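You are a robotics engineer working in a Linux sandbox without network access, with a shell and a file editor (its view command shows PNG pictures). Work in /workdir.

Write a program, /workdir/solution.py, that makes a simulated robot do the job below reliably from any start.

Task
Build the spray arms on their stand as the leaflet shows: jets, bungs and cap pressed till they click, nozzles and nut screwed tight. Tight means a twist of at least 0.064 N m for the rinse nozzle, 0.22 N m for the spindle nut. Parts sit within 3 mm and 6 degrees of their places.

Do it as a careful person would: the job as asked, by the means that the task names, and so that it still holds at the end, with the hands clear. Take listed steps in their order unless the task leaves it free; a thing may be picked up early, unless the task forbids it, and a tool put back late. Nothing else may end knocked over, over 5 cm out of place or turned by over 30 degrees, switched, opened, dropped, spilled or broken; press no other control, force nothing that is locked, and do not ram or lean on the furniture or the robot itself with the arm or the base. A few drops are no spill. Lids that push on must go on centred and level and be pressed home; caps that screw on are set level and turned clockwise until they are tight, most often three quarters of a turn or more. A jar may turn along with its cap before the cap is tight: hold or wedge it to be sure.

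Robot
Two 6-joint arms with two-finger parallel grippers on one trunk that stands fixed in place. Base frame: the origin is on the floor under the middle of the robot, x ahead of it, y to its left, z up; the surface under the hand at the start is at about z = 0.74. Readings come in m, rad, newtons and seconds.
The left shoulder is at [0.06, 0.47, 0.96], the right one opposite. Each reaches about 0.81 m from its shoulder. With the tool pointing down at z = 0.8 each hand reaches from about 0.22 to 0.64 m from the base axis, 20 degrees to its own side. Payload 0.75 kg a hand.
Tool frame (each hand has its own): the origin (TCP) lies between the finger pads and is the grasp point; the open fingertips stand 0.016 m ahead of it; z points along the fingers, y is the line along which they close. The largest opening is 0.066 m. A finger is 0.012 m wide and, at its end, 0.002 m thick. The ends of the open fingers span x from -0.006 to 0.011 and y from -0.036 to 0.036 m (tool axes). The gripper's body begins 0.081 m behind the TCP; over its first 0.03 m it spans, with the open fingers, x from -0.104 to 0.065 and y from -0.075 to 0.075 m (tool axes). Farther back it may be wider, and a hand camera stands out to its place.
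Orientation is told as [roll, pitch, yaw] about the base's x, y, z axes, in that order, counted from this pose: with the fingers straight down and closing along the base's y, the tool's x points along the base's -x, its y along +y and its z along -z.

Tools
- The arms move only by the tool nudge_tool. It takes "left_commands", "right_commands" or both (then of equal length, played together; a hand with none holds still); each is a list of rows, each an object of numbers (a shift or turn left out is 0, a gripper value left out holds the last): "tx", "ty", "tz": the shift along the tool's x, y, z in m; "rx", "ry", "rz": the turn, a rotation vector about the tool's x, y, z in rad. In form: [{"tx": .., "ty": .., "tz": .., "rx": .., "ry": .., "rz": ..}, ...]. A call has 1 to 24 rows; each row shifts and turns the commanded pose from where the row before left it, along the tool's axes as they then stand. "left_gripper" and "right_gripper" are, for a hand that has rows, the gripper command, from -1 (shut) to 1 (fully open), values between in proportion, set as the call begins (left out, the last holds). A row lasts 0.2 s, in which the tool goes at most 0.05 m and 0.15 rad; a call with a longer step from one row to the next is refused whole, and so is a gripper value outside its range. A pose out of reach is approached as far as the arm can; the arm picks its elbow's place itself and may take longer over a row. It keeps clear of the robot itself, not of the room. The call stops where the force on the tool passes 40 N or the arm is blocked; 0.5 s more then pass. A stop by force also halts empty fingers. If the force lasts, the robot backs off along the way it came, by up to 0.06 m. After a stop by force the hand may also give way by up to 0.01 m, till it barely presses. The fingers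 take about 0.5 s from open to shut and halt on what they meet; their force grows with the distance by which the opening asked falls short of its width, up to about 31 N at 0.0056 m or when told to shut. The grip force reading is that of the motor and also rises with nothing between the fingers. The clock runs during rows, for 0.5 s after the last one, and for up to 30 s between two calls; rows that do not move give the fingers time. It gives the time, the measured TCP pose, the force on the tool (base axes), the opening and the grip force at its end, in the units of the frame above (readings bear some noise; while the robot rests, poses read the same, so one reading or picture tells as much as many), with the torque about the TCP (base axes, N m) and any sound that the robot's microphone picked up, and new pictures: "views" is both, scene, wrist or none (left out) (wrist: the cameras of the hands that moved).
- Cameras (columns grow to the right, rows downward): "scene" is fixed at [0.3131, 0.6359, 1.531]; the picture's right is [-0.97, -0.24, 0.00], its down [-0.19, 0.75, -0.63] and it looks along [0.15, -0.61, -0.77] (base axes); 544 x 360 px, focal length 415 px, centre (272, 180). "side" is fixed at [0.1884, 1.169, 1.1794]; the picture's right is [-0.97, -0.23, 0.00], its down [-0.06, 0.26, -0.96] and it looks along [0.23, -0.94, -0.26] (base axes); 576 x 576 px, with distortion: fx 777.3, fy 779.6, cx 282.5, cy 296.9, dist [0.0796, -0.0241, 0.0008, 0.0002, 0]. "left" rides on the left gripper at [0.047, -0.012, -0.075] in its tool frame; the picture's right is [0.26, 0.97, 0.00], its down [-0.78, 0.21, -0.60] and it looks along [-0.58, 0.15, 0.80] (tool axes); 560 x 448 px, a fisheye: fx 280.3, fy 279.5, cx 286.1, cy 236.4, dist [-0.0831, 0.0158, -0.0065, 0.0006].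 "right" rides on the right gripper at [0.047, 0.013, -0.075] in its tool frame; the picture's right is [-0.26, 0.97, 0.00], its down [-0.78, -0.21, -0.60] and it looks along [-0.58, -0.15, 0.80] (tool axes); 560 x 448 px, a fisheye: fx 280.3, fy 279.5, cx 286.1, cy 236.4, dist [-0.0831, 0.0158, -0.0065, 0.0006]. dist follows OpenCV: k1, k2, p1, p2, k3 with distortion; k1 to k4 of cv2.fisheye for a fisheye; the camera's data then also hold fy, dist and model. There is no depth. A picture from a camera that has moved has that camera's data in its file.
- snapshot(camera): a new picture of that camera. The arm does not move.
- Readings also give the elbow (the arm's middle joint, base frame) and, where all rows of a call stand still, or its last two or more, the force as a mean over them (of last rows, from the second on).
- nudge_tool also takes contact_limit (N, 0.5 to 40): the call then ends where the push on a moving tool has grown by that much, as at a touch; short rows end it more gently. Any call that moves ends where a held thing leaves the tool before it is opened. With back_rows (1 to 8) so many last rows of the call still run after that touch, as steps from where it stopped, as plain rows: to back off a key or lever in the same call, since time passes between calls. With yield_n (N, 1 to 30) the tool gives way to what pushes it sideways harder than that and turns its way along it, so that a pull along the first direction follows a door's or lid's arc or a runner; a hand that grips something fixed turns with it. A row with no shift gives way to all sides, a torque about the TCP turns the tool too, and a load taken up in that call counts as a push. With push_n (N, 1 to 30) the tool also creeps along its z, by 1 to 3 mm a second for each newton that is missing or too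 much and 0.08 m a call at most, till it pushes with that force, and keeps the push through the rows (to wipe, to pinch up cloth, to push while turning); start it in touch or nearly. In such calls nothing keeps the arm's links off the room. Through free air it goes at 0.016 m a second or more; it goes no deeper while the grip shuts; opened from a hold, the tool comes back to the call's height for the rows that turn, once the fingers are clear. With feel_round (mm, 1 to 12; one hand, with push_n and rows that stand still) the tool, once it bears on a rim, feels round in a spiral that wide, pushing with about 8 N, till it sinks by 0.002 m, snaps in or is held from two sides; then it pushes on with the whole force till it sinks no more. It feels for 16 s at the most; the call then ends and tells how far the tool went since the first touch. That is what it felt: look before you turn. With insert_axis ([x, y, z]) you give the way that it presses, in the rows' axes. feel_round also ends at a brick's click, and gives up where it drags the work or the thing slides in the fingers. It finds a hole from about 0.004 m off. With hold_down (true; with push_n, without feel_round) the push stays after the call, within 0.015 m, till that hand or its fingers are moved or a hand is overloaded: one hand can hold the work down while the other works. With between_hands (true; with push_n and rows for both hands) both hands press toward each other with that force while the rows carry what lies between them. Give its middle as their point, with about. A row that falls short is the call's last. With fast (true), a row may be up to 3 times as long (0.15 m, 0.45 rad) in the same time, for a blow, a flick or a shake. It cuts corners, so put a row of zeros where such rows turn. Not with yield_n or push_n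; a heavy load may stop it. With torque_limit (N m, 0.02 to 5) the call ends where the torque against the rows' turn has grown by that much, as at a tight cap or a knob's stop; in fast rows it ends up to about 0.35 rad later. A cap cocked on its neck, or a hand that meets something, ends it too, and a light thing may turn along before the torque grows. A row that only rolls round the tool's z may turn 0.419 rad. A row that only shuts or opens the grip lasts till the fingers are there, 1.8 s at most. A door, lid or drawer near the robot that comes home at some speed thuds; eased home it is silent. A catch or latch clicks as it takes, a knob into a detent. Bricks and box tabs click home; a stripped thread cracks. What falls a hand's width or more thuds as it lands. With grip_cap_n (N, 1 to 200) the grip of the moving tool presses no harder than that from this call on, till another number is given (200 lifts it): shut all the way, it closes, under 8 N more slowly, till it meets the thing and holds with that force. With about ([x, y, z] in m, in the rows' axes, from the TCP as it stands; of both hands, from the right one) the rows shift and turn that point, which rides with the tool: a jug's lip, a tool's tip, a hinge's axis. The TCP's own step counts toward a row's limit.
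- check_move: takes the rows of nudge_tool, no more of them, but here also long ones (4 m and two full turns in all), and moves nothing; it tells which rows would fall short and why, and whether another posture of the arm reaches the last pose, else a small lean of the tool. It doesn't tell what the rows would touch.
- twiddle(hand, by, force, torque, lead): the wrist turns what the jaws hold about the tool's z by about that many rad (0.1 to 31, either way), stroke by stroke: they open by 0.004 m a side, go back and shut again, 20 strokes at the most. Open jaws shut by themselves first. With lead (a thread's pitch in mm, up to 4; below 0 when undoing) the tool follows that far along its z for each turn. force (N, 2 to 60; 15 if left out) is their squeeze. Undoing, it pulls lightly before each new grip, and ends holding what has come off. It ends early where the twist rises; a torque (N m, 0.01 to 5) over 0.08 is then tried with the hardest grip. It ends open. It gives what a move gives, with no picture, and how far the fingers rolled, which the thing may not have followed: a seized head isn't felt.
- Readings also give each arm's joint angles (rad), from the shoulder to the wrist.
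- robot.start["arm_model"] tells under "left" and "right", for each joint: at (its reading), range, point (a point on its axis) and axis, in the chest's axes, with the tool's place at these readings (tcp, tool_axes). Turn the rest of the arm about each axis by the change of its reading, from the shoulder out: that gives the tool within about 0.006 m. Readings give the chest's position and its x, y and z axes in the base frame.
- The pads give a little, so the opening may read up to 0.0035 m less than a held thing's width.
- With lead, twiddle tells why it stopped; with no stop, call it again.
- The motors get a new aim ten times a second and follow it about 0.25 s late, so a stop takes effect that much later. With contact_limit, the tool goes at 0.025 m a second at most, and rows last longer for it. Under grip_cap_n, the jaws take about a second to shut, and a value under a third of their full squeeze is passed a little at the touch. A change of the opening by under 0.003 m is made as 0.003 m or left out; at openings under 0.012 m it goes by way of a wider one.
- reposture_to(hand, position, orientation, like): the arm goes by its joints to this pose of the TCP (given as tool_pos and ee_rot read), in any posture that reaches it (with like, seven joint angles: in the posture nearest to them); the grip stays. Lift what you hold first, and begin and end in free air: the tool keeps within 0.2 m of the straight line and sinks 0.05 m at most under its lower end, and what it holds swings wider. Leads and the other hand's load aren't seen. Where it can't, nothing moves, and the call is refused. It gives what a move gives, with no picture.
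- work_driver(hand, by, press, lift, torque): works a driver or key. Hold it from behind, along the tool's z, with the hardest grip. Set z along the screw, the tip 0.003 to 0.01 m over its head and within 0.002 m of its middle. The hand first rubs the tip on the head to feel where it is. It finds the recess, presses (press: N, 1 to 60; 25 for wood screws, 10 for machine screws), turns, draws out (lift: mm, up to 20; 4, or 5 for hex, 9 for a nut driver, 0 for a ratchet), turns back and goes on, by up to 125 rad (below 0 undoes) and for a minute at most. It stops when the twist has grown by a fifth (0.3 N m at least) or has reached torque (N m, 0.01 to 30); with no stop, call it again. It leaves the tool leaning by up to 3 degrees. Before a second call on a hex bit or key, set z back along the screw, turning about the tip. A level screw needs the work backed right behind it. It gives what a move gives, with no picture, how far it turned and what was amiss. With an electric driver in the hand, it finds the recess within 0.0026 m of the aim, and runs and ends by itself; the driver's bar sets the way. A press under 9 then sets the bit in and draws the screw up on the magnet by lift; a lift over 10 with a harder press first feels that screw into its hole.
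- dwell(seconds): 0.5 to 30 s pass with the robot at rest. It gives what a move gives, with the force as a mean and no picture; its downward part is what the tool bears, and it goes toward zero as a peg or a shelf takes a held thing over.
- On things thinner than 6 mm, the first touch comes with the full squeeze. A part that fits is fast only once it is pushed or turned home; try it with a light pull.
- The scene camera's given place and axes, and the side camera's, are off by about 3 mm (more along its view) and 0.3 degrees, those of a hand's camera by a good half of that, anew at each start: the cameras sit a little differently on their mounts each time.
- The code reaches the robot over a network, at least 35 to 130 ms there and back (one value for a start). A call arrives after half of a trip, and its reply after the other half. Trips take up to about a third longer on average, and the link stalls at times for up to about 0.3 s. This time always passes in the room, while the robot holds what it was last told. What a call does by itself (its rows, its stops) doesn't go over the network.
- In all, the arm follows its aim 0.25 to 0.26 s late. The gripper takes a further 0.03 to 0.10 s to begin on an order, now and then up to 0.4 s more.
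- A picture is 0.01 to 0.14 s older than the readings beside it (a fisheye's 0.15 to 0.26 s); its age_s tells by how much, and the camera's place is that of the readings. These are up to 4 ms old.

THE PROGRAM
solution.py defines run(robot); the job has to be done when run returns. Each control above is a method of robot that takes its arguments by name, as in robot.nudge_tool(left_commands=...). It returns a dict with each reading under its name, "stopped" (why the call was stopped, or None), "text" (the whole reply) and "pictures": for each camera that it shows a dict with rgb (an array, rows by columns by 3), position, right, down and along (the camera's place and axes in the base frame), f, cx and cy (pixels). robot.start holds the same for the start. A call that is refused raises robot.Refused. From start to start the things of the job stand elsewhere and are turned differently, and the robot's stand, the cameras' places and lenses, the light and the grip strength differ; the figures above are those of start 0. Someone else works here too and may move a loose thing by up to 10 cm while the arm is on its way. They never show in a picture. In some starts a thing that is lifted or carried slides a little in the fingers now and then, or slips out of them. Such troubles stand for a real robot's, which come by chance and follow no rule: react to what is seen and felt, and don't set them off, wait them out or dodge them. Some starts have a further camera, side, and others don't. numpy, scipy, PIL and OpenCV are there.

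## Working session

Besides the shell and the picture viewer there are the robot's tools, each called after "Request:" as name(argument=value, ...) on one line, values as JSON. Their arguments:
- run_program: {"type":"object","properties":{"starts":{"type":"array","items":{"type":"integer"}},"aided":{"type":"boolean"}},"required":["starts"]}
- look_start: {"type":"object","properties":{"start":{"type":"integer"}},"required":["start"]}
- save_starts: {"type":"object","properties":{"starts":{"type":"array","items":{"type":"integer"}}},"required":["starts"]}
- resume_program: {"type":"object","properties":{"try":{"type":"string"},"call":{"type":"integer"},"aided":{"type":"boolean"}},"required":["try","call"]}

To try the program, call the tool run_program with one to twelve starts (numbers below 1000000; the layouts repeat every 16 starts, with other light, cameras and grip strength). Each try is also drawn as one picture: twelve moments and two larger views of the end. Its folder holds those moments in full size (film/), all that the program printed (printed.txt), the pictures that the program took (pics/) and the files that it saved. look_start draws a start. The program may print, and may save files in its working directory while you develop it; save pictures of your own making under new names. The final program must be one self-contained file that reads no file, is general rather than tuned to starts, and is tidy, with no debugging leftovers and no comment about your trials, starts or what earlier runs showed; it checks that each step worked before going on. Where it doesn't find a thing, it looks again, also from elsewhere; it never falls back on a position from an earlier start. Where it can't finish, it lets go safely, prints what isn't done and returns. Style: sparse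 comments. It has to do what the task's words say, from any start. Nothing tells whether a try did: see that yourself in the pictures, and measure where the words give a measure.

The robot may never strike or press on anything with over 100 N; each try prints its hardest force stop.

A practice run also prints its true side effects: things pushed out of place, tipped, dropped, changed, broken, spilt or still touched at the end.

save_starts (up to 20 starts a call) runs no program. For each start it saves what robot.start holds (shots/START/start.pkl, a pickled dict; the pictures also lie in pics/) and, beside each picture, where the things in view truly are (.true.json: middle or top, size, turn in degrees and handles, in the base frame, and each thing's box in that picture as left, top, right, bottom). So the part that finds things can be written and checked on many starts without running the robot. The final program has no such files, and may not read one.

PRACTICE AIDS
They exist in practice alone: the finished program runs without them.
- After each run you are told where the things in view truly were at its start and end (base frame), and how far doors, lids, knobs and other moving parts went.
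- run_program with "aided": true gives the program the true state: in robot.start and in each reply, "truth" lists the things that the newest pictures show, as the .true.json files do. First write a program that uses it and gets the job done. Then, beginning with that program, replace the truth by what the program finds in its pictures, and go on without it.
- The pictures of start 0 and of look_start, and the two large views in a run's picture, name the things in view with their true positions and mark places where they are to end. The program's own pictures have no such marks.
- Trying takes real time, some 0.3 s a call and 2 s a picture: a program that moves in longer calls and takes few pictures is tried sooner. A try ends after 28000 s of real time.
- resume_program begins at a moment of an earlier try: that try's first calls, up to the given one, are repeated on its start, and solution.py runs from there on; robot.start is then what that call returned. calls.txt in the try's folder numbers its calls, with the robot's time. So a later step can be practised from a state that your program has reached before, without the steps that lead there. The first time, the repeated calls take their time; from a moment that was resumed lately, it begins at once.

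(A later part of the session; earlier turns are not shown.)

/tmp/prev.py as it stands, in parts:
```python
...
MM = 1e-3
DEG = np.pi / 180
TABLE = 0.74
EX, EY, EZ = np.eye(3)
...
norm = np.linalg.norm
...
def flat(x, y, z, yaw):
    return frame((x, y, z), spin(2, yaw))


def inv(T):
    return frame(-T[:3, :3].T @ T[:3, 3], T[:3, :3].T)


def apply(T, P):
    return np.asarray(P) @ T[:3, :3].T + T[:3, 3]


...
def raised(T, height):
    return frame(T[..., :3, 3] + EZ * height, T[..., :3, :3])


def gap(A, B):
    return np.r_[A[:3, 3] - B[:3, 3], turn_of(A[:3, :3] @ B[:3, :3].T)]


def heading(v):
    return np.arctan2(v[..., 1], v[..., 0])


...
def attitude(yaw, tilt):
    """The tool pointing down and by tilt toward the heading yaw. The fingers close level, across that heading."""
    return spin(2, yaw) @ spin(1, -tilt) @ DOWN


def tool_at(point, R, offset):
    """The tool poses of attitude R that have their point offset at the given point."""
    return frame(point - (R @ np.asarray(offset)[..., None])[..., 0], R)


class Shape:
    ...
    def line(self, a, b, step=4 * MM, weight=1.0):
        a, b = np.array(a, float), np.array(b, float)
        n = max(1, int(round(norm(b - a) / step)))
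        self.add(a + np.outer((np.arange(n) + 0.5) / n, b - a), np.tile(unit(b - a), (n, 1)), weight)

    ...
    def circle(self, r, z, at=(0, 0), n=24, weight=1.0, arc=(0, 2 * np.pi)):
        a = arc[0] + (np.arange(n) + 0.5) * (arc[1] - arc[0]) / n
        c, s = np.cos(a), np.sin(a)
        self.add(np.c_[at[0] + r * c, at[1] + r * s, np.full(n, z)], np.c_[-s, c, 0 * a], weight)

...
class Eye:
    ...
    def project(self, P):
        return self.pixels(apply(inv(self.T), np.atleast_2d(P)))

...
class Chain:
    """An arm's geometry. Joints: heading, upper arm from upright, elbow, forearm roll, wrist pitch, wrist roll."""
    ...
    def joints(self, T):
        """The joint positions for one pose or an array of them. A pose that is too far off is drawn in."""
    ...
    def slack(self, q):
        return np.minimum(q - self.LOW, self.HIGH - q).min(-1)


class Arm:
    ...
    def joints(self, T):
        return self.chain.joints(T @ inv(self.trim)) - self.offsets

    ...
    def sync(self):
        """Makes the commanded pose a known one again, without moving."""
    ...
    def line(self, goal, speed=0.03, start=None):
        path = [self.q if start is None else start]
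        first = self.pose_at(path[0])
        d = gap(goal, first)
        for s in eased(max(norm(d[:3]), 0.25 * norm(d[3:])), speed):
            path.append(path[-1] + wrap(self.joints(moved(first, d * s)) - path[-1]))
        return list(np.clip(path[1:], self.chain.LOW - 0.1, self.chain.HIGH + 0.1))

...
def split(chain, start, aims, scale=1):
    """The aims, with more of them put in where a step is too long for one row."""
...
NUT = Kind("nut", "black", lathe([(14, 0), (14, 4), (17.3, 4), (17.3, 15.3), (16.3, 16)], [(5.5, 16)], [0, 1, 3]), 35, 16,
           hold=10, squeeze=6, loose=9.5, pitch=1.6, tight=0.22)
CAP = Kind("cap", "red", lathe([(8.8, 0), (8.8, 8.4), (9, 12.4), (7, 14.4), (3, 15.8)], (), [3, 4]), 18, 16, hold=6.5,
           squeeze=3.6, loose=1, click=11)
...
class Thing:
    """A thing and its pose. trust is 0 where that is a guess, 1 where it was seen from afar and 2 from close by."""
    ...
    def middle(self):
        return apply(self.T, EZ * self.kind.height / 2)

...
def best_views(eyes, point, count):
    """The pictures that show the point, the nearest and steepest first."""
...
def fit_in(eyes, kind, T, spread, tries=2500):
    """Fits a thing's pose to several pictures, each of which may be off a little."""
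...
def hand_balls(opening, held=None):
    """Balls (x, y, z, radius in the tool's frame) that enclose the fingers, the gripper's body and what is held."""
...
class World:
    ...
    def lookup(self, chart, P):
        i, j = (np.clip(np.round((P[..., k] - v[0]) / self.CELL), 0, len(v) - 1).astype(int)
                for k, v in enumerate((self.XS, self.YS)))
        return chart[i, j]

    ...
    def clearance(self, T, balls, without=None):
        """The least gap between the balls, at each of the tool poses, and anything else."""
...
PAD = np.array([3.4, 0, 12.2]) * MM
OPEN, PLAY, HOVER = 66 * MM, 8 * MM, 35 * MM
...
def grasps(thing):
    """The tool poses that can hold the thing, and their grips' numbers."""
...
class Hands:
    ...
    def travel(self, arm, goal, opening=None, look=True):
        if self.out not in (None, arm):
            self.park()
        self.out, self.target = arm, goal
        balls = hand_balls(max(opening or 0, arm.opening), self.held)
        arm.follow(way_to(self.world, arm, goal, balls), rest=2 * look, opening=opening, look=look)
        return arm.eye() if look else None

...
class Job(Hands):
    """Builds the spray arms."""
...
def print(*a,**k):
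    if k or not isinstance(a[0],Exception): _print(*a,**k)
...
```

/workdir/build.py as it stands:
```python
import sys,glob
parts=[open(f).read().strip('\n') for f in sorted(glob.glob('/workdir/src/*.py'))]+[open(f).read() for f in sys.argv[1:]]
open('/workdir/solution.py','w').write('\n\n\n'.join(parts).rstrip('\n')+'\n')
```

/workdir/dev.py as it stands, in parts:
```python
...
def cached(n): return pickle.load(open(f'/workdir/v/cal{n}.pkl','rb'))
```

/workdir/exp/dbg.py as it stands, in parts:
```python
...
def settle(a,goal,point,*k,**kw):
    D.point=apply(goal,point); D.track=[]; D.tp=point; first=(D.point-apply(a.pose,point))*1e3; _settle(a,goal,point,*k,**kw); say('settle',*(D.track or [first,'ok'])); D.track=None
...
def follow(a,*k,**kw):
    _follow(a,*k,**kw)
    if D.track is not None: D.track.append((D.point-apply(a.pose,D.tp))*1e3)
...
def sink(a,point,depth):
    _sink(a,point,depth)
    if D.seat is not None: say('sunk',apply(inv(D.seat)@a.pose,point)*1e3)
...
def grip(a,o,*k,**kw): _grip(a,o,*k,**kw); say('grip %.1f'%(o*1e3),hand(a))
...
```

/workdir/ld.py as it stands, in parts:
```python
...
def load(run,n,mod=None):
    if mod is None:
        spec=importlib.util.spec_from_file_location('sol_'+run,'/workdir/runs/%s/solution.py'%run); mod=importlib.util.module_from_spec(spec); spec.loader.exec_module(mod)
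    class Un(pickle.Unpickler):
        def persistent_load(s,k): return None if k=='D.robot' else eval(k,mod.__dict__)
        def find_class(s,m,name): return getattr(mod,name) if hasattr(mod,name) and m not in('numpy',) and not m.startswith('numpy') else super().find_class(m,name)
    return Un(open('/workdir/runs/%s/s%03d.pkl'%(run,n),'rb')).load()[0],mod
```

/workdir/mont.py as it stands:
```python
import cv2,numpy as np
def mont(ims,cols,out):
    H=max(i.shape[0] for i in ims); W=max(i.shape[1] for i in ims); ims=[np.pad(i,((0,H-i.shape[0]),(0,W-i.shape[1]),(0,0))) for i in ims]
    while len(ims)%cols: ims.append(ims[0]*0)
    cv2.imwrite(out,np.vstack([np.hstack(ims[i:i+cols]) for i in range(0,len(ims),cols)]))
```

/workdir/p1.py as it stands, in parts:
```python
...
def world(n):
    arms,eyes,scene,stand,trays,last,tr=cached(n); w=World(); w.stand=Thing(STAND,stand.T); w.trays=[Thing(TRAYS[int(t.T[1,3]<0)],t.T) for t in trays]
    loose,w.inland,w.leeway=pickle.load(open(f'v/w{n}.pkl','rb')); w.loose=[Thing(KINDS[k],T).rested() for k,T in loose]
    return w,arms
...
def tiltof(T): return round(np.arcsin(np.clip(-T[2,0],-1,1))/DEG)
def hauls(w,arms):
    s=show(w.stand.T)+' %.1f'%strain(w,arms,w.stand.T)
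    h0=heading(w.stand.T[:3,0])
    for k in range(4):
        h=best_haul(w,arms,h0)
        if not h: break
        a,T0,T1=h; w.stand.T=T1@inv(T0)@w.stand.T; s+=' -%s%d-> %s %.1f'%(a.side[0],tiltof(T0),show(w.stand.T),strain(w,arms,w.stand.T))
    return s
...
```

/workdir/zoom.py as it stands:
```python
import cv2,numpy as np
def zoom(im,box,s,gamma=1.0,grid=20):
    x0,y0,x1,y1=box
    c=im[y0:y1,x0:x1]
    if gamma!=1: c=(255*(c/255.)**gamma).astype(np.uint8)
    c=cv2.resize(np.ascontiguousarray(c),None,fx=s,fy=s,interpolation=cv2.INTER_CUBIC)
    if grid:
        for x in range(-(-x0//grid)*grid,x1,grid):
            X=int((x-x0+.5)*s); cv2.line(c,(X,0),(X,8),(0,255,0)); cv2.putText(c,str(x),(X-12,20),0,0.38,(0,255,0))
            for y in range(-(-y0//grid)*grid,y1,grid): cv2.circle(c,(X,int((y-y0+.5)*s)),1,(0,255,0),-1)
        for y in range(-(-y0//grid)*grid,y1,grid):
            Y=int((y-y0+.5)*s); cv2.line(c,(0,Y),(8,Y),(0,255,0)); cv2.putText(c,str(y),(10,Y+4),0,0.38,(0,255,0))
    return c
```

View /tmp/a.png

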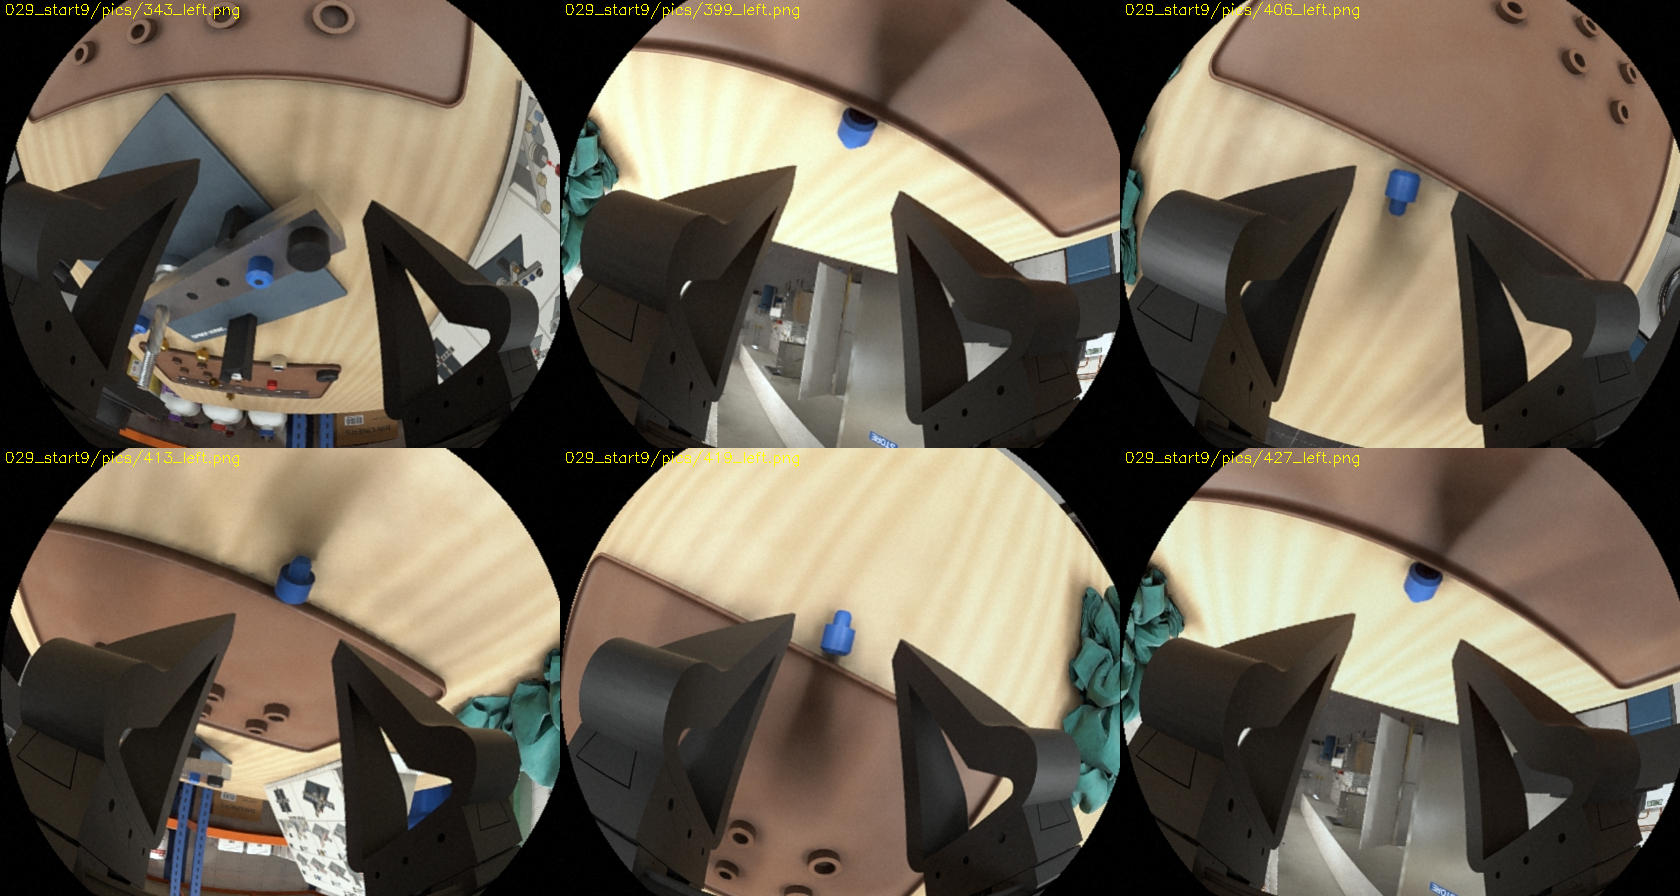

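```bash
cd /workdir && python3 - <<'E'
import re,glob,numpy as np,collections
rows=collections.defaultdict(list)
for f in glob.glob('runs/02[89]_start*/log.txt'):
    ctx=None; L=open(f).read().split('\n')
    for i,l in enumerate(L):
        m=re.match(r'\s*(pick|insert|set_down|screw|press_again|haul)',l)
        if m: ctx=m.group(1)
        if l.strip().startswith('settle'):
            v=re.findall(r'\[([^\]]*)\]',l)[-1]; v=np.array(v.split(),float)
            rows[ctx].append((np.hypot(*v[:2]),-v[2],f.split('/')[1],i+1))
for k,r in rows.items():
    a=np.array([x[:2] for x in r]); print(k,len(r),'level pct',np.percentile(a[:,0],[50,90,99]).round(1),'high pct',np.percentile(a[:,1],[1,50,90,99]).round(1))
    print('   ',[(round(x[0],1),round(x[1],1),x[2][:3]+x[2][9:],x[3]) for x in r if x[0]>3.5 or abs(x[1])>2.8][:24])
E
```

```text
haul 28 level pct [1.  1.9 2.3] high pct [-1.3  0.1  0.7  0.9]
    []
pick 386 level pct [0.6 1.  2.4] high pct [-1.2  0.1  0.8  1.8]
    [(np.float64(0.3), np.float64(2.9), '0294', 240), (np.float64(27.0), np.float64(0.2), '02911', 38), (np.float64(0.2), np.float64(3.1), '02812', 272), (np.float64(29.4), np.float64(-0.1), '0297', 62), (np.float64(2.2), np.float64(-4.1), '0288', 938), (np.float64(0.8), np.float64(3.5), '0299', 457)]
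insert 771 level pct [0.6 1.7 5. ] high pct [-2.2  0.1  1.1  3.7]
    [(np.float64(58.3), np.float64(-8.0), '0294', 250), (np.float64(17.7), np.float64(23.2), '0287', 183), (np.float64(19.2), np.float64(23.6), '0287', 186), (np.float64(3.1), np.float64(-5.1), '0291', 338), (np.float64(1.1), np.float64(3.0), '02911', 436), (np.float64(0.5), np.float64(9.9), '02911', 444), (np.float64(7.7), np.float64(-5.4), '02911', 452), (np.float64(3.6), np.float64(4.0), '02911', 456), (np.float64(9.9), np.float64(-3.8), '0290', 235), (np.float64(9.9), np.float64(-0.5), '0290', 239), (np.float64(8.4), np.float64(-1.7), '0290', 243), (np.float64(7.5), np.float64(-1.5), '0290', 247), (np.float64(0.7), np.float64(3.6), '0290', 279), (np.float64(2.4), np.float64(3.0), '0280', 298), (np.float64(2.8), np.float64(2.9), '0280', 308), (np.float64(4.0), np.float64(7.4), '02812', 225), (np.float64(2.4), np.float64(6.7), '02812', 228), (np.float64(2.5), np.float64(4.0), '02812', 231), (np.float64(1.7), np.float64(3.6), '02810', 404), (np.float64(0.3), np.float64(-2.9), '0282', 360), (np.float64(2.3), np.float64(4.5), '0299', 81)]
press_again 13 level pct [0.4 1.8 3.1] high pct [-0.8  0.5  2.2  2.7]
    []
set_down 78 level pct [1.1 2.1 3.3] high pct [-2.1  0.3  1.2  3.1]
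    [(np.float64(5.3), np.float64(2.9), '0294', 274), (np.float64(2.0), np.float64(3.3), '0288', 194), (np.float64(1.1), np.float64(3.0), '0288', 377)]
screw 747 level pct [0.7 1.3 1.6] high pct [-1.6  0.   0.8  1.7]
    [(np.float64(1.9), np.float64(3.1), '0280', 394), (np.float64(2.1), np.float64(5.7), '02810', 1026)]
```

```bash
cd /workdir && cat p1.py; grep -n "^---\|^pick\|^inspect\|!!\|^search\|^recover\|^set_down\|^place\|=>\|->" runs/029_start6/log.txt | cut -c1-150 | sed -n 1,200p | grep -v "\-> True\|-> False\|^[0-9]*:---" | tail -60; sed -n 1,5p runs/029_start6/log.txt | cut -c1-500
```

```text
from dev import *
KINDS={k.name:k for k in(JET,BUNG,NOZZLE,RING,SPACER,NUT,CAP,WIDE,NARROW)}
def world(n):
    arms,eyes,scene,stand,trays,last,tr=cached(n); w=World(); w.stand=Thing(STAND,stand.T); w.trays=[Thing(TRAYS[int(t.T[1,3]<0)],t.T) for t in trays]
    loose,w.inland,w.leeway=pickle.load(open(f'v/w{n}.pkl','rb')); w.loose=[Thing(KINDS[k],T).rested() for k,T in loose]
    return w,arms
def show(S): return '(%d,%d,%d)'%(S[0,3]*1e3,S[1,3]*1e3,heading(S[:3,0])/DEG)
def tiltof(T): return round(np.arcsin(np.clip(-T[2,0],-1,1))/DEG)
def hauls(w,arms):
    s=show(w.stand.T)+' %.1f'%strain(w,arms,w.stand.T)
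    h0=heading(w.stand.T[:3,0])
    for k in range(4):
        h=best_haul(w,arms,h0)
        if not h: break
        a,T0,T1=h; w.stand.T=T1@inv(T0)@w.stand.T; s+=' -%s%d-> %s %.1f'%(a.side[0],tiltof(T0),show(w.stand.T),strain(w,arms,w.stand.T))
    return s
if __name__=='__main__':
  for n in map(int,sys.argv[1:]):
    w,arms=world(n); t0=time.time(); print(n,hauls(w,arms),'%.1fs'%(time.time()-t0),flush=True)
    t0=time.time(); out=[]
    for step in w.steps:
        kind=step[0].kind; s=kind.name[:3]+':'
        for k in range(14):
            goals=[g for g in step if not g.filled]; parts=[p for p in w.loose if p.kind is kind]
            if not goals or not parts: break
            m=next_move(w,arms,parts,goals)
            if not m: s+=' STUCK'; break
            a,st,grip,dest=m; i=arms.index(a); w.loose.remove(st.thing); T=st.tools[st.choice[i,grip]]
            tag=' %s%s%d/%.1f'%(a.side[0],'L' if st.thing.lying else 'F' if st.thing.T[2,2]<0 else '',tiltof(T),st.cost[i,grip])+('e' if grip>=72 else '')
            if isinstance(dest,Goal):
                e=Station(w,arms,Thing(kind,w.pose(dest)),dest.entry+.012); dest.filled=True; s+=tag+'>%d/%.1f'%(tiltof(e.tools[e.choice[i,grip]]),e.cost[i,grip])
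                if kind.pitch:
                    b,t,y0,y1=best_stroke(w,arms,w.seated(dest),a); s+='[%s t%d %.1f]'%(b.side[0],round(t/DEG),y0-y1)
            else:
                w.loose.append(dest.thing); s+=tag+'>%s(%d,%d)'%('L' if dest.thing.lying else 'U',*dest.thing.middle[:2]*1e3)
        out.append(s)
    print('    '+' '.join(out),'%.0fs'%(time.time()-t0),flush=True)
8:    -> [R,[423,-53,807 y-242 t0],[304,43,807 y-266 t0]]
27:    -> None
28:  -> stand(394,40,743 t0 h-89 tr1) strain 0.4
30:pick R ring(490,-272,754 t0 h0 tr1) 4  @43 131s
36:place R goal ring x0 z24  @47 141s
48:    => filled True done True proud 0.0 [([394.0, 39.0, 768.0], 0, 111.0)]
50:pick L wide arm(489,333,753 t0 h0 tr1) 0  @56 160s
56:place L goal wide arm x0 z32  @63 177s
68:    => filled True done True proud 0.0 [([393.0, 39.0, 781.0], 0, -89.0)]
70:pick L bung(582,163,749 t0 h0 tr1) 2  @74 199s
76:place L goal bung x-136 z10  @79 210s
108:    => filled True done True proud 0.0 [([392.0, 174.0, 793.0], 4, 111.0)]
110:pick L bung(511,414,750 t90 h84 tr1) 10  @102 251s
116:place L goal bung x136 z10  @107 266s
172:    => filled True done True proud 0.0 [([395.0, -96.0, 793.0], 1, -178.0)]
174:inspect jet(606,-636,745 t90 h143 tr0)  @151 351s
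176:  !! Trouble the right arm fell short: stopped in row 17 (right hand): the arm was blocked (hand on something outside); the commanded pose is now 
177:recover   @154 364s
180:inspect jet(606,-636,745 t90 h143 tr0)  @157 367s
181:  -> [jet(482,400,747 t90 h172 tr1)] lost
183:pick L jet(415,220,756 t0 h0 tr1) 0  @159 375s
189:place L goal jet x-104 z10  @166 396s
221:    => filled True done True proud 0.0 [([392.0, 143.0, 793.0], 0, 92.0)]
223:pick L jet(515,221,755 t0 h0 tr1) 0  @189 437s
229:place L goal jet x-72 z10  @193 450s
261:    => filled True done True proud 0.0 [([394.0, 111.0, 793.0], 0, 141.0)]
263:pick L jet(465,221,755 t0 h-0 tr1) 0  @215 494s
269:place L goal jet x-40 z10  @219 508s
301:    => filled True done True proud 0.0 [([393.0, 79.0, 793.0], 0, 20.0)]
303:pick L jet(377,246,751 t90 h99 tr1) 10  @239 545s
309:place L goal jet x72 z10  @244 562s
345:    => filled True done True proud 0.0 [([394.0, -33.0, 793.0], 0, -145.0)]
347:pick L jet(482,400,747 t90 h172 tr1) 73  @274 623s
349:  !! Trouble the left hand rests on something
350:recover   @278 637s
353:pick L jet(482,400,747 t90 h172 tr1) 72  @281 640s
355:  !! Trouble the left hand rests on something
356:recover   @285 656s
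359:pick L jet(482,400,747 t90 h172 tr1) 54  @288 659s
365:set_down L [jet(384,332,752 t90 h-150 tr0)]  @294 675s
370:inspect jet(384,332,752 t90 h-150 tr0)  @299 684s
371:  -> [jet(385,333,751 t90 h-149 tr2)] 
373:pick L jet(385,333,751 t90 h-149 tr2) 10  @301 694s
379:place L goal jet x40 z10  @307 709s
412:    => filled True done True proud 0.0 [([395.0, -2.0, 793.0], 0, -168.0)]
414:search   @329 753s
427:  => filled False done False proud 0.0 []
429:inspect jet(522,394,749 t180 h0 tr0)  @354 852s
430:  -> [jet(522,394,749 t180 h0 tr2)] 
432:pick L jet(522,394,749 t180 h0 tr2) 45  @357 863s
438:set_down L [jet(384,332,752 t90 h30 tr0)]  @363 880s
443:inspect jet(384,332,752 t90 h30 tr0)  @368 892s
444:  -> [jet(384,333,750 t90 h34 tr2)] 
446:pick L jet(384,333,750 t90 h34 tr2) 64  @370 902s
452:place L goal jet x104 z10  @378 924s
484:    => filled True done True proud 0.0 [([396.0, -66.0, 793.0], 0, 31.0)]
--- s001 call 0 t 0 cpu 1
survey   @0 0s
  stand stand(503,-14,743 t0 h-62 tr1) trays [tray(489,-279,742 t0 h-0 tr1),tray(489,280,742 t0 h0 tr1)]
  wide arm(489,333,753 t0 h0 tr1) jet(377,246,751 t90 h99 tr1) jet(415,220,756 t0 h0 tr1) jet(515,221,755 t0 h0 tr1) jet(465,221,755 t0 h-0 tr1) jet(482,400,747 t90 h172 tr1) jet(606,-636,745 t90 h143 tr0) bung(582,163,749 t0 h0 tr1) bung(511,414,750 t90 h84 tr1) ring(490,-272,754 t0 h0 tr1)
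--- s002 call 25 t 88 cpu 25
```

```bash
cd /workdir && cat > exp/e16.py <<'E'
RESUME=('029_start9',3)
def build(j):
    w=j.world; a=j.arms[0]; tr=[t for t in w.trays if t.middle[1]>0][0]
    a.sync()
    sg=np.sign(tr.T[1,1]); yaw=heading(tr.T[:3,0]*sg)
    tip=np.array([3.4,0,15.7])*MM
    P=apply(tr.T,(-0.08*sg,sg*0.0997,0)); R=attitude(yaw,0)
    eye=j.travel(a,tool_at(P+EZ*0.045,R,tip),30*MM)
    fit=fit_in([eye],tr.kind,tr.T,(3*MM,3*MM,2*MM,.005,.005,.01)); print('tray',fit.share,gap(fit.T,tr.T)*1e3); T=fit.T
    a.grip(0)
    for off in (-16,-12,-10,-8,-6,-4,-2,0,2,3,4,5,6,7,8,10,14):
        P=apply(T,(-0.08*sg,sg*(0.0997+off*MM),0))
        a.follow(a.line(tool_at(P+EZ*0.02,R,tip),0.01),learn=False)
        a.settle(tool_at(P+EZ*0.016,R,tip),tip,(0.6*MM,1.5*MM),3)
        out=[]
        for k in range(5):
            a.sink(tip,4.5*MM); p=apply(inv(T)@a.pose,tip)*1e3; out.append((round(p[1]*sg-99.7,1),round(p[2],1)))
            if k and out[-2][1]-out[-1][1]<1: break
        print(off,[tuple(map(float,o)) for o in out])
    a.follow(a.line(tool_at(P+EZ*0.05,R,tip),0.01),learn=False)
Job.build=build
E
python3 build.py exp/dbg.py exp/e16.py; sed -n '44,47p' runs/029_start9/calls.txt
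```

```text
44 130.4 s nudge_tool
45 135.5 s nudge_tool
46 139.1 s nudge_tool
47 143.9 s nudge_tool
```

Request:
resume_program(try="029_start9", call=45, aided=true)

```text
start 9: the program ran to its end; ended at 298 s after 115 calls; force stops 0; side effects: none; picture: runs/030_start9/film.png
truly, at the start (base frame, m): spindle stand middle [0.493, -0.007, 0.801], turned 9.0 degrees; wide wash arm middle [0.44, 0.332, 0.753], turned 0.0 degrees; narrow rinse arm middle [0.434, -0.34, 0.751], turned -1.0 degrees; bearing ring middle [0.435, -0.221, 0.755], turned 89.0 degrees; bearing ring middle [0.435, -0.275, 0.755], turned 89.0 degrees; spacer sleeve middle [0.504, -0.165, 0.75], turned -171.0 degrees; wash jet middle [0.467, 0.394, 0.747], turned 14.0 degrees; wash jet middle [0.365, 0.22, 0.756], turned 90.0 degrees; wash jet middle [0.415, 0.265, 0.756], turned 90.0 degrees; wash jet middle [0.415, 0.22, 0.756], turned 90.0 degrees; wash jet middle [0.463, 0.292, 0.751], turned 8.0 degrees; wash jet middle [0.465, 0.22, 0.756], turned 90.0 degrees; end bung middle [0.52, 0.265, 0.756], turned 90.0 degrees; end bung middle [0.527, 0.193, 0.754], turned -164.0 degrees; rinse nozzle middle [0.401, -0.421, 0.75], turned 157.0 degrees; rinse nozzle middle [0.395, -0.161, 0.75], turned -148.0 degrees
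truly, at the end (base frame, m): spindle stand middle [0.409, 0.022, 0.801], turned 38.0 degrees; wide wash arm middle [0.441, 0.331, 0.753], turned 0.0 degrees; narrow rinse arm middle [0.434, -0.34, 0.751], turned -1.0 degrees; bearing ring middle [0.435, -0.221, 0.755], turned 89.0 degrees; bearing ring middle [0.435, -0.275, 0.755], turned 89.0 degrees; spacer sleeve middle [0.504, -0.165, 0.75], turned -171.0 degrees; wash jet middle [0.467, 0.394, 0.747], turned 14.0 degrees; wash jet middle [0.366, 0.219, 0.756], turned 90.0 degrees; wash jet middle [0.416, 0.264, 0.756], turned 90.0 degrees; wash jet middle [0.416, 0.219, 0.756], turned 90.0 degrees; wash jet middle [0.466, 0.289, 0.752], turned -46.0 degrees; wash jet middle [0.466, 0.219, 0.756], turned 90.0 degrees; end bung middle [0.521, 0.264, 0.756], turned 90.0 degrees; end bung middle [0.528, 0.192, 0.754], turned -164.0 degrees; rinse nozzle middle [0.401, -0.421, 0.75], turned 157.0 degrees; rinse nozzle middle [0.395, -0.161, 0.75], turned -148.0 degrees
tray 0.7809278350515465 [-0.5  0.3 -0.6  3.  -2.   1.3]
-16 [(-15.3, 10.9), (-15.0, 5.8), (-15.1, 5.0)]
-12 [(-12.6, 11.8), (-11.5, 7.1), (-11.6, 5.2), (-11.5, 5.1)]
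-10 [(-8.8, 11.1), (-8.8, 6.3), (-8.8, 5.1), (-8.8, 5.2)]
-8 [(-7.9, 11.4), (-7.9, 6.9), (-7.5, 5.2), (-7.6, 5.1)]
-6 [(-6.7, 11.6), (-6.0, 5.9), (-6.0, 5.1)]
-4 [(-4.3, 11.6), (-4.0, 7.5), (-4.0, 5.2), (-3.8, 5.1)]
-2 [(-0.8, 11.9), (-0.9, 11.0)]
0 [(-0.0, 11.1), (0.2, 11.0)]
2 [(2.4, 12.5), (2.8, 11.2), (2.6, 11.1)]
3 [(2.8, 11.7), (3.0, 11.1)]
4 [(5.0, 10.7), (4.6, 5.6), (6.0, 3.0), (7.0, 1.1), (7.0, 1.2)]
5 [(5.5, 11.4), (5.8, 7.5), (6.4, 2.5), (7.1, 1.1), (7.2, 1.3)]
6 [(6.5, 10.3), (6.2, 5.4), (6.3, 2.2), (7.0, 1.1), (7.1, 1.4)]
7 [(7.4, 10.7), (7.2, 7.2), (7.6, 2.4), (8.2, 1.5)]
8 [(8.6, 10.3), (8.9, 5.2), (8.1, 1.4), (8.5, 1.2)]
10 [(10.6, 11.0), (10.5, 6.8), (10.9, 2.5), (11.3, 1.2), (11.4, 1.4)]
14 [(14.3, 10.5), (14.5, 6.3), (14.9, 1.4), (15.1, 1.4)]
undone ['ring', 'wide arm', 'bung', 'bung', 'jet', 'jet', 'jet', 'jet', 'jet', 'jet'] t 298
```

```bash
cd /workdir && cat dev.py | head -60; ls v | tr '\n' ' ' | cut -c1-600; python3 - <<'E'
from p1 import *
w,arms=world(1)
for t in w.loose+w.trays+[w.stand]: print(t.kind.name,(t.middle*1e3).round(),round(np.arccos(t.T[2,2])/DEG),round(heading(t.T[:3,2])/DEG))
E
```

```text
import glob,pickle,time,sys
for _f in sorted(glob.glob('/workdir/src/[a-y]*.py')): exec(compile(open(_f).read(),_f,'exec'))
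from mont import mont
from zoom import zoom
np.set_printoptions(precision=3,suppress=True,linewidth=200)
RUNS={n:f'runs/024_start{16+n}' for n in range(11)}
RUNS.update({n:f'runs/025_start{16+n}' for n in range(11,16)}); RUNS[17]='runs/025_start1'
class Fake:
    def __init__(s,start): s.start=start
def load(n):
    D=pickle.load(open(f'/workdir/{RUNS[n]}/D.pkl','rb')); rb=Fake(D[0][2]); arms=[Arm(rb,h) for h in('left','right')]; eyes=[]
    for a in arms:
        e=[a.eye()]; a.take([r for t,h,r in D if t=='park' and h==a.side][0]); e.append(a.eye()); fit_mount(a,e)
        for x in e: x.mask(a.fingers(x.opening)); x.T=a.pose_at(x.q)@a.mount
        a.first=e
    for t,h,r in D:
        if t=='view': a=arms[h=='right']; a.take(r); eyes.append(a.eye())
    return D,rb,arms,eyes
def truths(D):
    out={}
    for t,h,r in D:
        for x in r.get('truth',[]): out[(x['name'],tuple(np.round(x['centre'],2)))]=x
    return list(out.values())
def draw(fit,s=2,box=None,gamma=0.7,eye=None):
    eye=eye or fit.sights[0].eye
    im=eye.rgb[:,:,::-1].astype(np.uint8).copy()
    pts=[]
    for g in fit.sights:
        if g.eye is eye and g.select(fit.x):
            uv=g.pixels(fit.x); o,st=eye.crossings(uv,g.normal,2); hit=((np.abs(o)<1)&(st>5)).any(1); pts+=list(zip(uv,hit))
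    if box is None:
        U=np.array([p[0] for p in pts]) if pts else np.array([[0,0],[560,448]]); box=(*np.maximum(U.min(0)-15,0).astype(int),*np.minimum(U.max(0)+15,eye.size).astype(int))
    if s>20: s=s/max(box[2]-box[0],box[3]-box[1])
    im[(eye.room>0)&(eye.room<1.2)]=(255,128,0)
    c=zoom(im,box,s,gamma,0)
    for uv,hit in pts: cv2.circle(c,tuple(np.round((uv-box[:2]+.5)*s*4-2).astype(int)),4,(0,230,0) if hit else (0,0,255),-1,cv2.LINE_AA,2)
    return c
def bundle(shape_fn,G,free,fits,reaches=(4,3,3,2,2,1.5),which=0,gp=3.0):
    """refine geometry dict G (mm) over fits; sight `which` of each fit uses shape_fn(G)"""
    G=dict(G); n=len(free)
    for reach in reaches:
        sh=shape_fn(G); alt=[shape_fn({**G,k:G[k]+0.01}) for k in free]; data=[]
        for f in fits:
            ss=f.sights if which is None else [f.sights[which]]
            for s in ss: s.shape=sh
            f.refine((reach,))
            rows=[]
            for s in ss:
                if not s.select(f.x): continue
                T=s.pose(f.x); o=inv(T)[:3,3]; P0=sh.edges(o)[0]
                idx=np.array([np.argmin(norm(P0-p,axis=1)) for p in s.P])
                uv,J=s.slopes(f.x,f.steps); J=np.einsum('ij,ijk->ik',s.normal,J)
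                Jg=[]
                for a in alt:
                    Pa=a.edges(o)[0]
                    Jg.append(((s.eye.pixels(apply(T,Pa[idx]))-uv)*s.normal).sum(1)/0.01 if len(Pa)==len(P0) else np.zeros(len(idx)))
                rows.append((J,np.array(Jg).T,s.weight,*s.eye.crossings(uv,s.normal,reach)))
            if rows: data.append([np.concatenate(p) for p in zip(*rows)]+[np.linalg.inv(f.prior),np.zeros(len(f.x)),f.x.copy()])
        dg=np.zeros(n)
        for scale in np.geomspace(.7*reach,max(.2*reach,.45),5):
a.png a.txt body.pkl cal0.pkl cal1.pkl cal10.pkl cal11.pkl cal12.pkl cal13.pkl cal14.pkl cal15.pkl cal17.pkl cal2.pkl cal3.pkl cal4.pkl cal5.pkl cal6.pkl cal7.pkl cal8.pkl cal9.pkl fr.png o.png o0.png o1.png o10.png o11.png o12.png o13.png o14.png o15.png o17.png o2.png o3.png o4.png o5.png o6.png o7.png o8.png o9.png p1a.txt p1b.txt p_a.txt p_b.txt prof s0.png scenes.png sides.png w.png w0.pkl w1.pkl w10.pkl w11.pkl w12.pkl w13.pkl w14.pkl w15.pkl w17.pkl w2.pkl w3.pkl w4.pkl w5.pkl w6.pkl w7.pkl w8.pkl w9.pkl 
wide arm [537. 331. 753.] 0 -96
narrow arm [ 537. -338.  749.] 0 -140
jet [563. 293. 751.] 90 170
jet [501. 431. 747.] 90 139
jet [463. 219. 755.] 0 92
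jet [463. 265. 755.] 0 -95
jet [563. 219. 755.] 0 52
jet [513. 220. 755.] 0 -126
nozzle [ 503. -393.  750.] 0 -113
nozzle [ 482. -221.  755.] 0 169
nozzle [ 542. -154.  750.] 0 -65
nozzle [ 439. -195.  754.] 0 -60
cap [ 597. -274.  751.] 0 7
nut [ 717. -177.  748.] 14 33
bung [618. 264. 755.] 0 -163
bung [619. 219. 755.] 0 -139
ring [ 538. -219.  753.] 0 -163
ring [ 537. -274.  753.] 0 -145
spacer [ 419. -249.  752.] 0 -42
tray [ 537. -281.  742.] 0 0
tray [537. 279. 742.] 0 0
stand [569.  18. 743.] 0 0
```

Request:
look_start(start=1)

```text
time: 0.0
left_tool_pos: [0.3084, 0.1721, 1.0637]
left_ee_rot: [0.011, 0.01, -0.003]
left_contact_force: [0.0, 0.9, -0.3]
left_ft_torque: [-0.02, -0.02, -0.01]
left_grip_width: 0.066
left_grip_force: 0.1
left_joint angles: [0.874, 0.106, 0.0, 1.426, 0.002, 1.625, 0.871]
left_elbow: [0.1182, 0.3999, 1.2521]
right_tool_pos: [0.2666, -0.1108, 1.0795]
right_ee_rot: [-0.014, 0.009, 0.003]
right_contact_force: [-0.2, -0.1, 0.4]
right_ft_torque: [0.01, 0.03, 0.03]
right_grip_width: 0.066
right_grip_force: 0.1
right_joint angles: [1.049, 0.208, 0.0, 1.237, 0.002, 1.714, 1.044]
right_elbow: [0.12, -0.3662, 1.2408]
chest position: [-0.0, -0.0002, 0.9599]
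chest axes: [[1.0, 0.0, 0.0], [0.0, 1.0, 0.0], [0.0, 0.0, 1.0]]
pictures: runs/031_start1/pics/000_scene.png, runs/031_start1/pics/000_right.png, runs/031_start1/pics/000_left.png, runs/031_start1/pics/000_side.png
```

View /workdir/runs/031_start1/pics/000_scene.png

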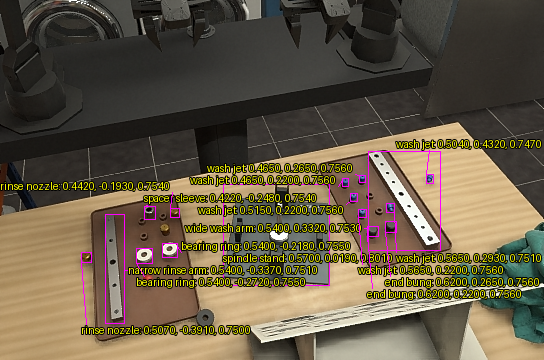

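```bash
cd /workdir && python3 - <<'E'
from p1 import *
w,arms=world(1); print(hauls(w,arms))
nut=[t for t in w.loose if t.kind is NUT][0]
w.loose=[t for t in w.loose if t.kind in(NUT,CAP)]
for th in (nut,Thing(NUT,flat(*nut.middle[:2],TABLE,0))):
  T,g=grasps(th); a=arms[1]; q=a.joints(T); sl=np.minimum(a.chain.slack(q),a.chain.slack(a.joints(raised(T,HOVER))))
  ok=sl>0.04; room=w.clearance(T,hand_balls(NUT.width+PLAY),th)
  print(ok.sum(),(th.bottom-TABLE)*1e3)
  for i in np.where(ok)[0][np.argsort(-room[ok])][:8]: print(round(heading(T[i,:3,1])/DEG-90),tiltof(T[i]),g[i],round(sl[i],2),round(room[i]*1e3,1))
E
```

```text
(568,17,68) 22.6 -l-10-> (430,2,82) 2.7
2 -2.6455892081461707
-150 -46 60 0.04 -13.4
-160 -46 60 0.04 -17.6
0 0.0
```

```bash
cd /workdir && cat src/d_chain.py; python3 - <<'E'
from p1 import *
w,arms=world(1); a=arms[1]
p=np.array([.717,-.177,.75]); h=heading(p-a.chain.shoulder); print(a.chain.shoulder,norm((p-a.chain.shoulder)[:2]),h/DEG,a.offsets)
for t in range(30,91,5):
    T=tool_at(p,attitude(h,t*DEG),PAD); q=a.joints(T); print(t,q,a.chain.slack(q),a.chain.slack(a.joints(raised(T,HOVER))),w.clearance(T[None],hand_balls(.043)[24*2:]))
E
```

```text
class Chain:
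    """An arm's geometry. Joints: heading, upper arm from upright, elbow, forearm roll, wrist pitch, wrist roll."""

    LOW = np.array([-2.9, -1.5, 0.25, -2.9, 0.2, -2.95])
    HIGH = np.array([2.9, 1.38, 2.8, 2.9, 2.14, 2.95])

    def __init__(self, model, chest):
        point = np.array(model["point"])
        self.shoulder = point[1] + chest
        self.upper, self.fore = norm(point[3] - point[1]), norm(point[5] - point[3])
        self.hand = norm(model["tcp"] - point[5])
        self.used = [i for i, (low, high) in enumerate(model["range"]) if high > low]
        q = self.joints(frame(model["tcp"] + chest, nearest_turn(np.array(model["tool_axes"]).T)))
        self.signs = np.sign((self.links(q)[1] * np.array(model["axis"])[self.used]).sum(1))
        self.zero = q - self.signs * np.array(model["at"])[self.used]

    def from_readings(self, angles):
        return self.zero + self.signs * np.array(angles)[self.used]

    def links(self, q):
        R, p, axes, points = np.eye(3), self.shoulder, [], []
        for angle, axis, length in zip(q, (EZ, EY, EY, EZ, EY, EZ), (0, self.upper, self.fore, 0, 0, self.hand)):
            axes.append(R @ axis)
            points.append(p)
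            R = R @ turn(axis * angle)
            p = p + R[:, 2] * length
        return frame(p, R), np.array(axes), np.array(points)

    def pose(self, q):
        return self.links(q)[0]

    def jacobian(self, q, at=None):
        T, axes, points = self.links(q)
        return np.vstack([np.cross(axes, (T[:3, 3] if at is None else at) - points).T, axes.T])

    def joints(self, T):
        """The joint positions for one pose or an array of them. A pose that is too far off is drawn in."""
        d = T[..., :3, 3] - self.hand * T[..., :3, 2] - self.shoulder
        cosine = ((d * d).sum(-1) - self.upper ** 2 - self.fore ** 2) / (2 * self.upper * self.fore)
        bend = np.maximum(np.arccos(np.clip(cosine, -1, 1)), self.LOW[2])
        lift = np.arctan2(norm(d[..., :2], axis=-1), d[..., 2])
        lift = lift - np.arctan2(self.fore * np.sin(bend), self.upper + self.fore * np.cos(bend))
        M = spin(1, -lift - bend) @ spin(2, -heading(d)) @ T[..., :3, :3]
        return np.stack([heading(d), lift, bend, heading(M[..., 2]), np.arccos(np.clip(M[..., 2, 2], -1, 1)),
                         np.arctan2(M[..., 2, 1], -M[..., 2, 0])], -1)

    def slack(self, q):
        return np.minimum(q - self.LOW, self.HIGH - q).min(-1)
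[ 0.06 -0.47  0.96] 0.7192820100628124 24.03851557094608 [-0.02  -0.002  0.005  0.044  0.016  0.006]
30 [ 0.44   1.487  0.245 -0.046  0.872 -0.004] -0.10747005693928502 -0.050819897803918046 [0.056]
35 [ 0.44   1.504  0.245 -0.046  0.768 -0.004] -0.12435706817867165 -0.06625135785961067 [0.049]
40 [ 0.44   1.41   0.475 -0.047  0.544 -0.003] -0.03034808056213789 0.03992547774126143 [0.036]
45 [ 0.44   1.357  0.629 -0.048  0.356 -0.001] 0.02292539698051632 0.09595952644104444 [0.022]
50 [ 0.44   1.328  0.739 -0.052  0.188  0.003] -0.01249591958064375 0.034736086077284595 [0.012]
55 [ 0.44   1.316  0.821 -0.082  0.03   0.033] -0.16960752418955785 -0.12403022113795316 [0.002]
60 [ 0.44   1.317  0.882 -3.167  0.085  3.118] -0.2668681307007521 -0.2531338417389999 [-0.008]
65 [ 0.441  1.329  0.923 -3.177  0.226  3.128] -0.27726713408142567 -0.27566610982808015 [-0.017]
70 [ 0.441  1.35   0.948 -3.18   0.36   3.131] -0.2799123115765658 -0.27934017542269673 [-0.021]
75 [ 0.441  1.381  0.956 -3.181  0.485  3.132] -0.28110612729009343 -0.2808301651333611 [-0.031]
80 [ 0.441  1.419  0.948 -3.182  0.603  3.133] -0.28177762087173 -0.2816283921364864 [-0.041]
85 [ 0.441  1.464  0.924 -3.182  0.712  3.133] -0.2822035243907224 -0.2821210305836015 [-0.05]
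90 [ 0.441  1.517  0.883 -3.182  0.811  3.133] -0.2824956761529802 -0.2824532886269475 [-0.06]
```

```bash
cd /workdir && python3 - <<'E'
from p1 import *
D,rb,arms,eyes=load(1)
m=rb.start['arm_model']['right']; c=arms[1].chain
for k,i in enumerate(c.used): print(k,m['range'][i],c.zero[k]+c.signs[k]*np.array(m['range'][i]))
E
```

```text
0 [-3.05433, 3.05433] [-3.054  3.055]
1 [-1.81514, 1.22173] [-1.619  1.418]
2 [0.03491, 3.10669] [-0.161  2.911]
3 [-3.05433, 3.05433] [-3.055  3.054]
4 [-1.8326, 2.19911] [-1.833  2.199]
5 [-3.05433, 3.05433] [-3.053  3.055]
```

```bash
cd /workdir && python3 - <<'E'
from p1 import *
arms,eyes,scene,stand,trays,last,tr=cached(1); w,_=world(1)
nut=[t for t in w.loose if t.kind is NUT][0]
ims=[]
for e in best_views(eyes,nut.middle,4):
    u,v=e.project(nut.middle)[0].astype(int); pad=np.pad(e.rgb,((60,60),(60,60),(0,0)))
    ims.append(cv2.resize(pad[v+10:v+110,u+10:u+110,::-1],None,fx=4,fy=4,interpolation=cv2.INTER_CUBIC))
cv2.imwrite('/tmp/a.png',np.hstack(ims))
E
```

```text
(no output)
```

View /tmp/a.png

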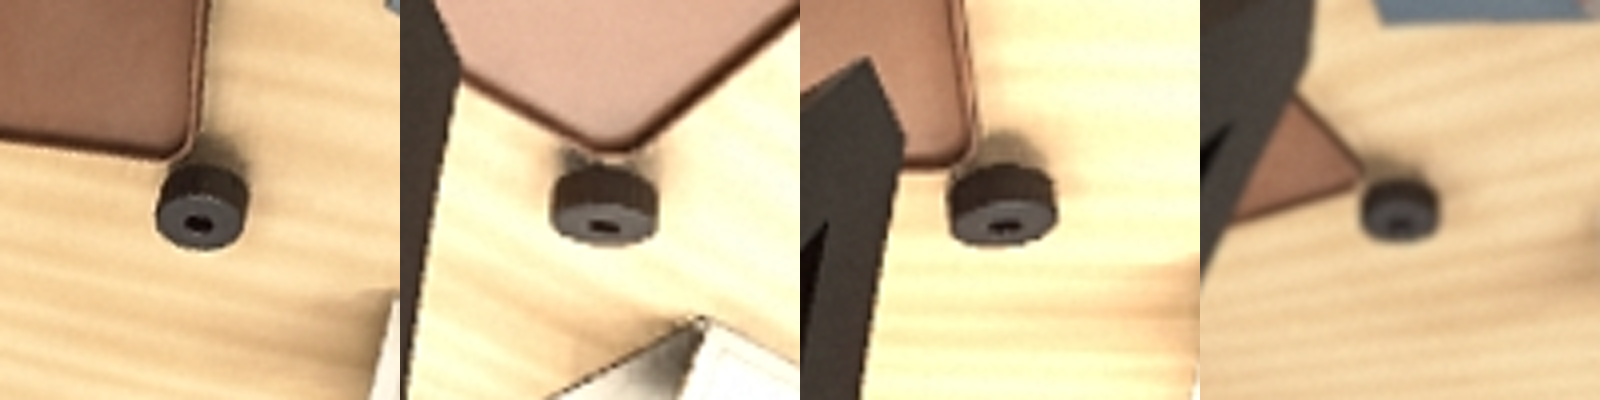

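```bash
cd /workdir && python3 - <<'E'
from p1 import *
Chain.HIGH[1]=1.41; Chain.LOW[4]=0.14
w,arms=world(1); print(hauls(w,arms))
nut=[t for t in w.loose if t.kind is NUT][0]
w.loose=[t for t in w.loose if t.kind in(NUT,CAP)]
print(w.lookup(w.leeway,nut.middle),w.lookup(w.inland,nut.middle))
im=np.dstack([w.leeway>0,w.inland>0,w.inland>0]).astype(np.uint8)*200
i,j=((nut.middle[:2]-(w.XS[0],w.YS[0]))/w.CELL).astype(int); cv2.circle(im,(int(j),int(i)),4,(0,0,255),1); cv2.imwrite('/tmp/a.png',cv2.resize(im,None,fx=2.5,fy=2.5,interpolation=0))
for lee in (0,1):
  if lee: w.leeway=w.leeway*0+1
  th=nut
  T,g=grasps(th); a=arms[1]; q=a.joints(T); sl=np.minimum(a.chain.slack(q),a.chain.slack(a.joints(raised(T,HOVER))))
  ok=sl>0.04; room=w.clearance(T,hand_balls(NUT.width+PLAY),th)
  print(ok.sum(),(th.bottom-TABLE)*1e3)
  for i in np.where(ok)[0][np.argsort(-room[ok])][:8]: print(round(heading(T[i,:3,1])/DEG-90),tiltof(T[i]),g[i],round(sl[i],2),round(room[i]*1e3,1))
E
```

```text
(568,17,68) 22.6 -l10-> (430,2,82) 2.7
0.0878179936004006 0.0878179936004006
4 -2.6455892081461707
30 46 12 0.06 6.5
20 46 12 0.06 5.6
-150 -46 60 0.07 -13.4
-160 -46 60 0.07 -17.6
4 -2.6455892081461707
30 46 12 0.06 6.5
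20 46 12 0.06 5.6
-150 -46 60 0.07 -13.4
-160 -46 60 0.07 -17.6
```

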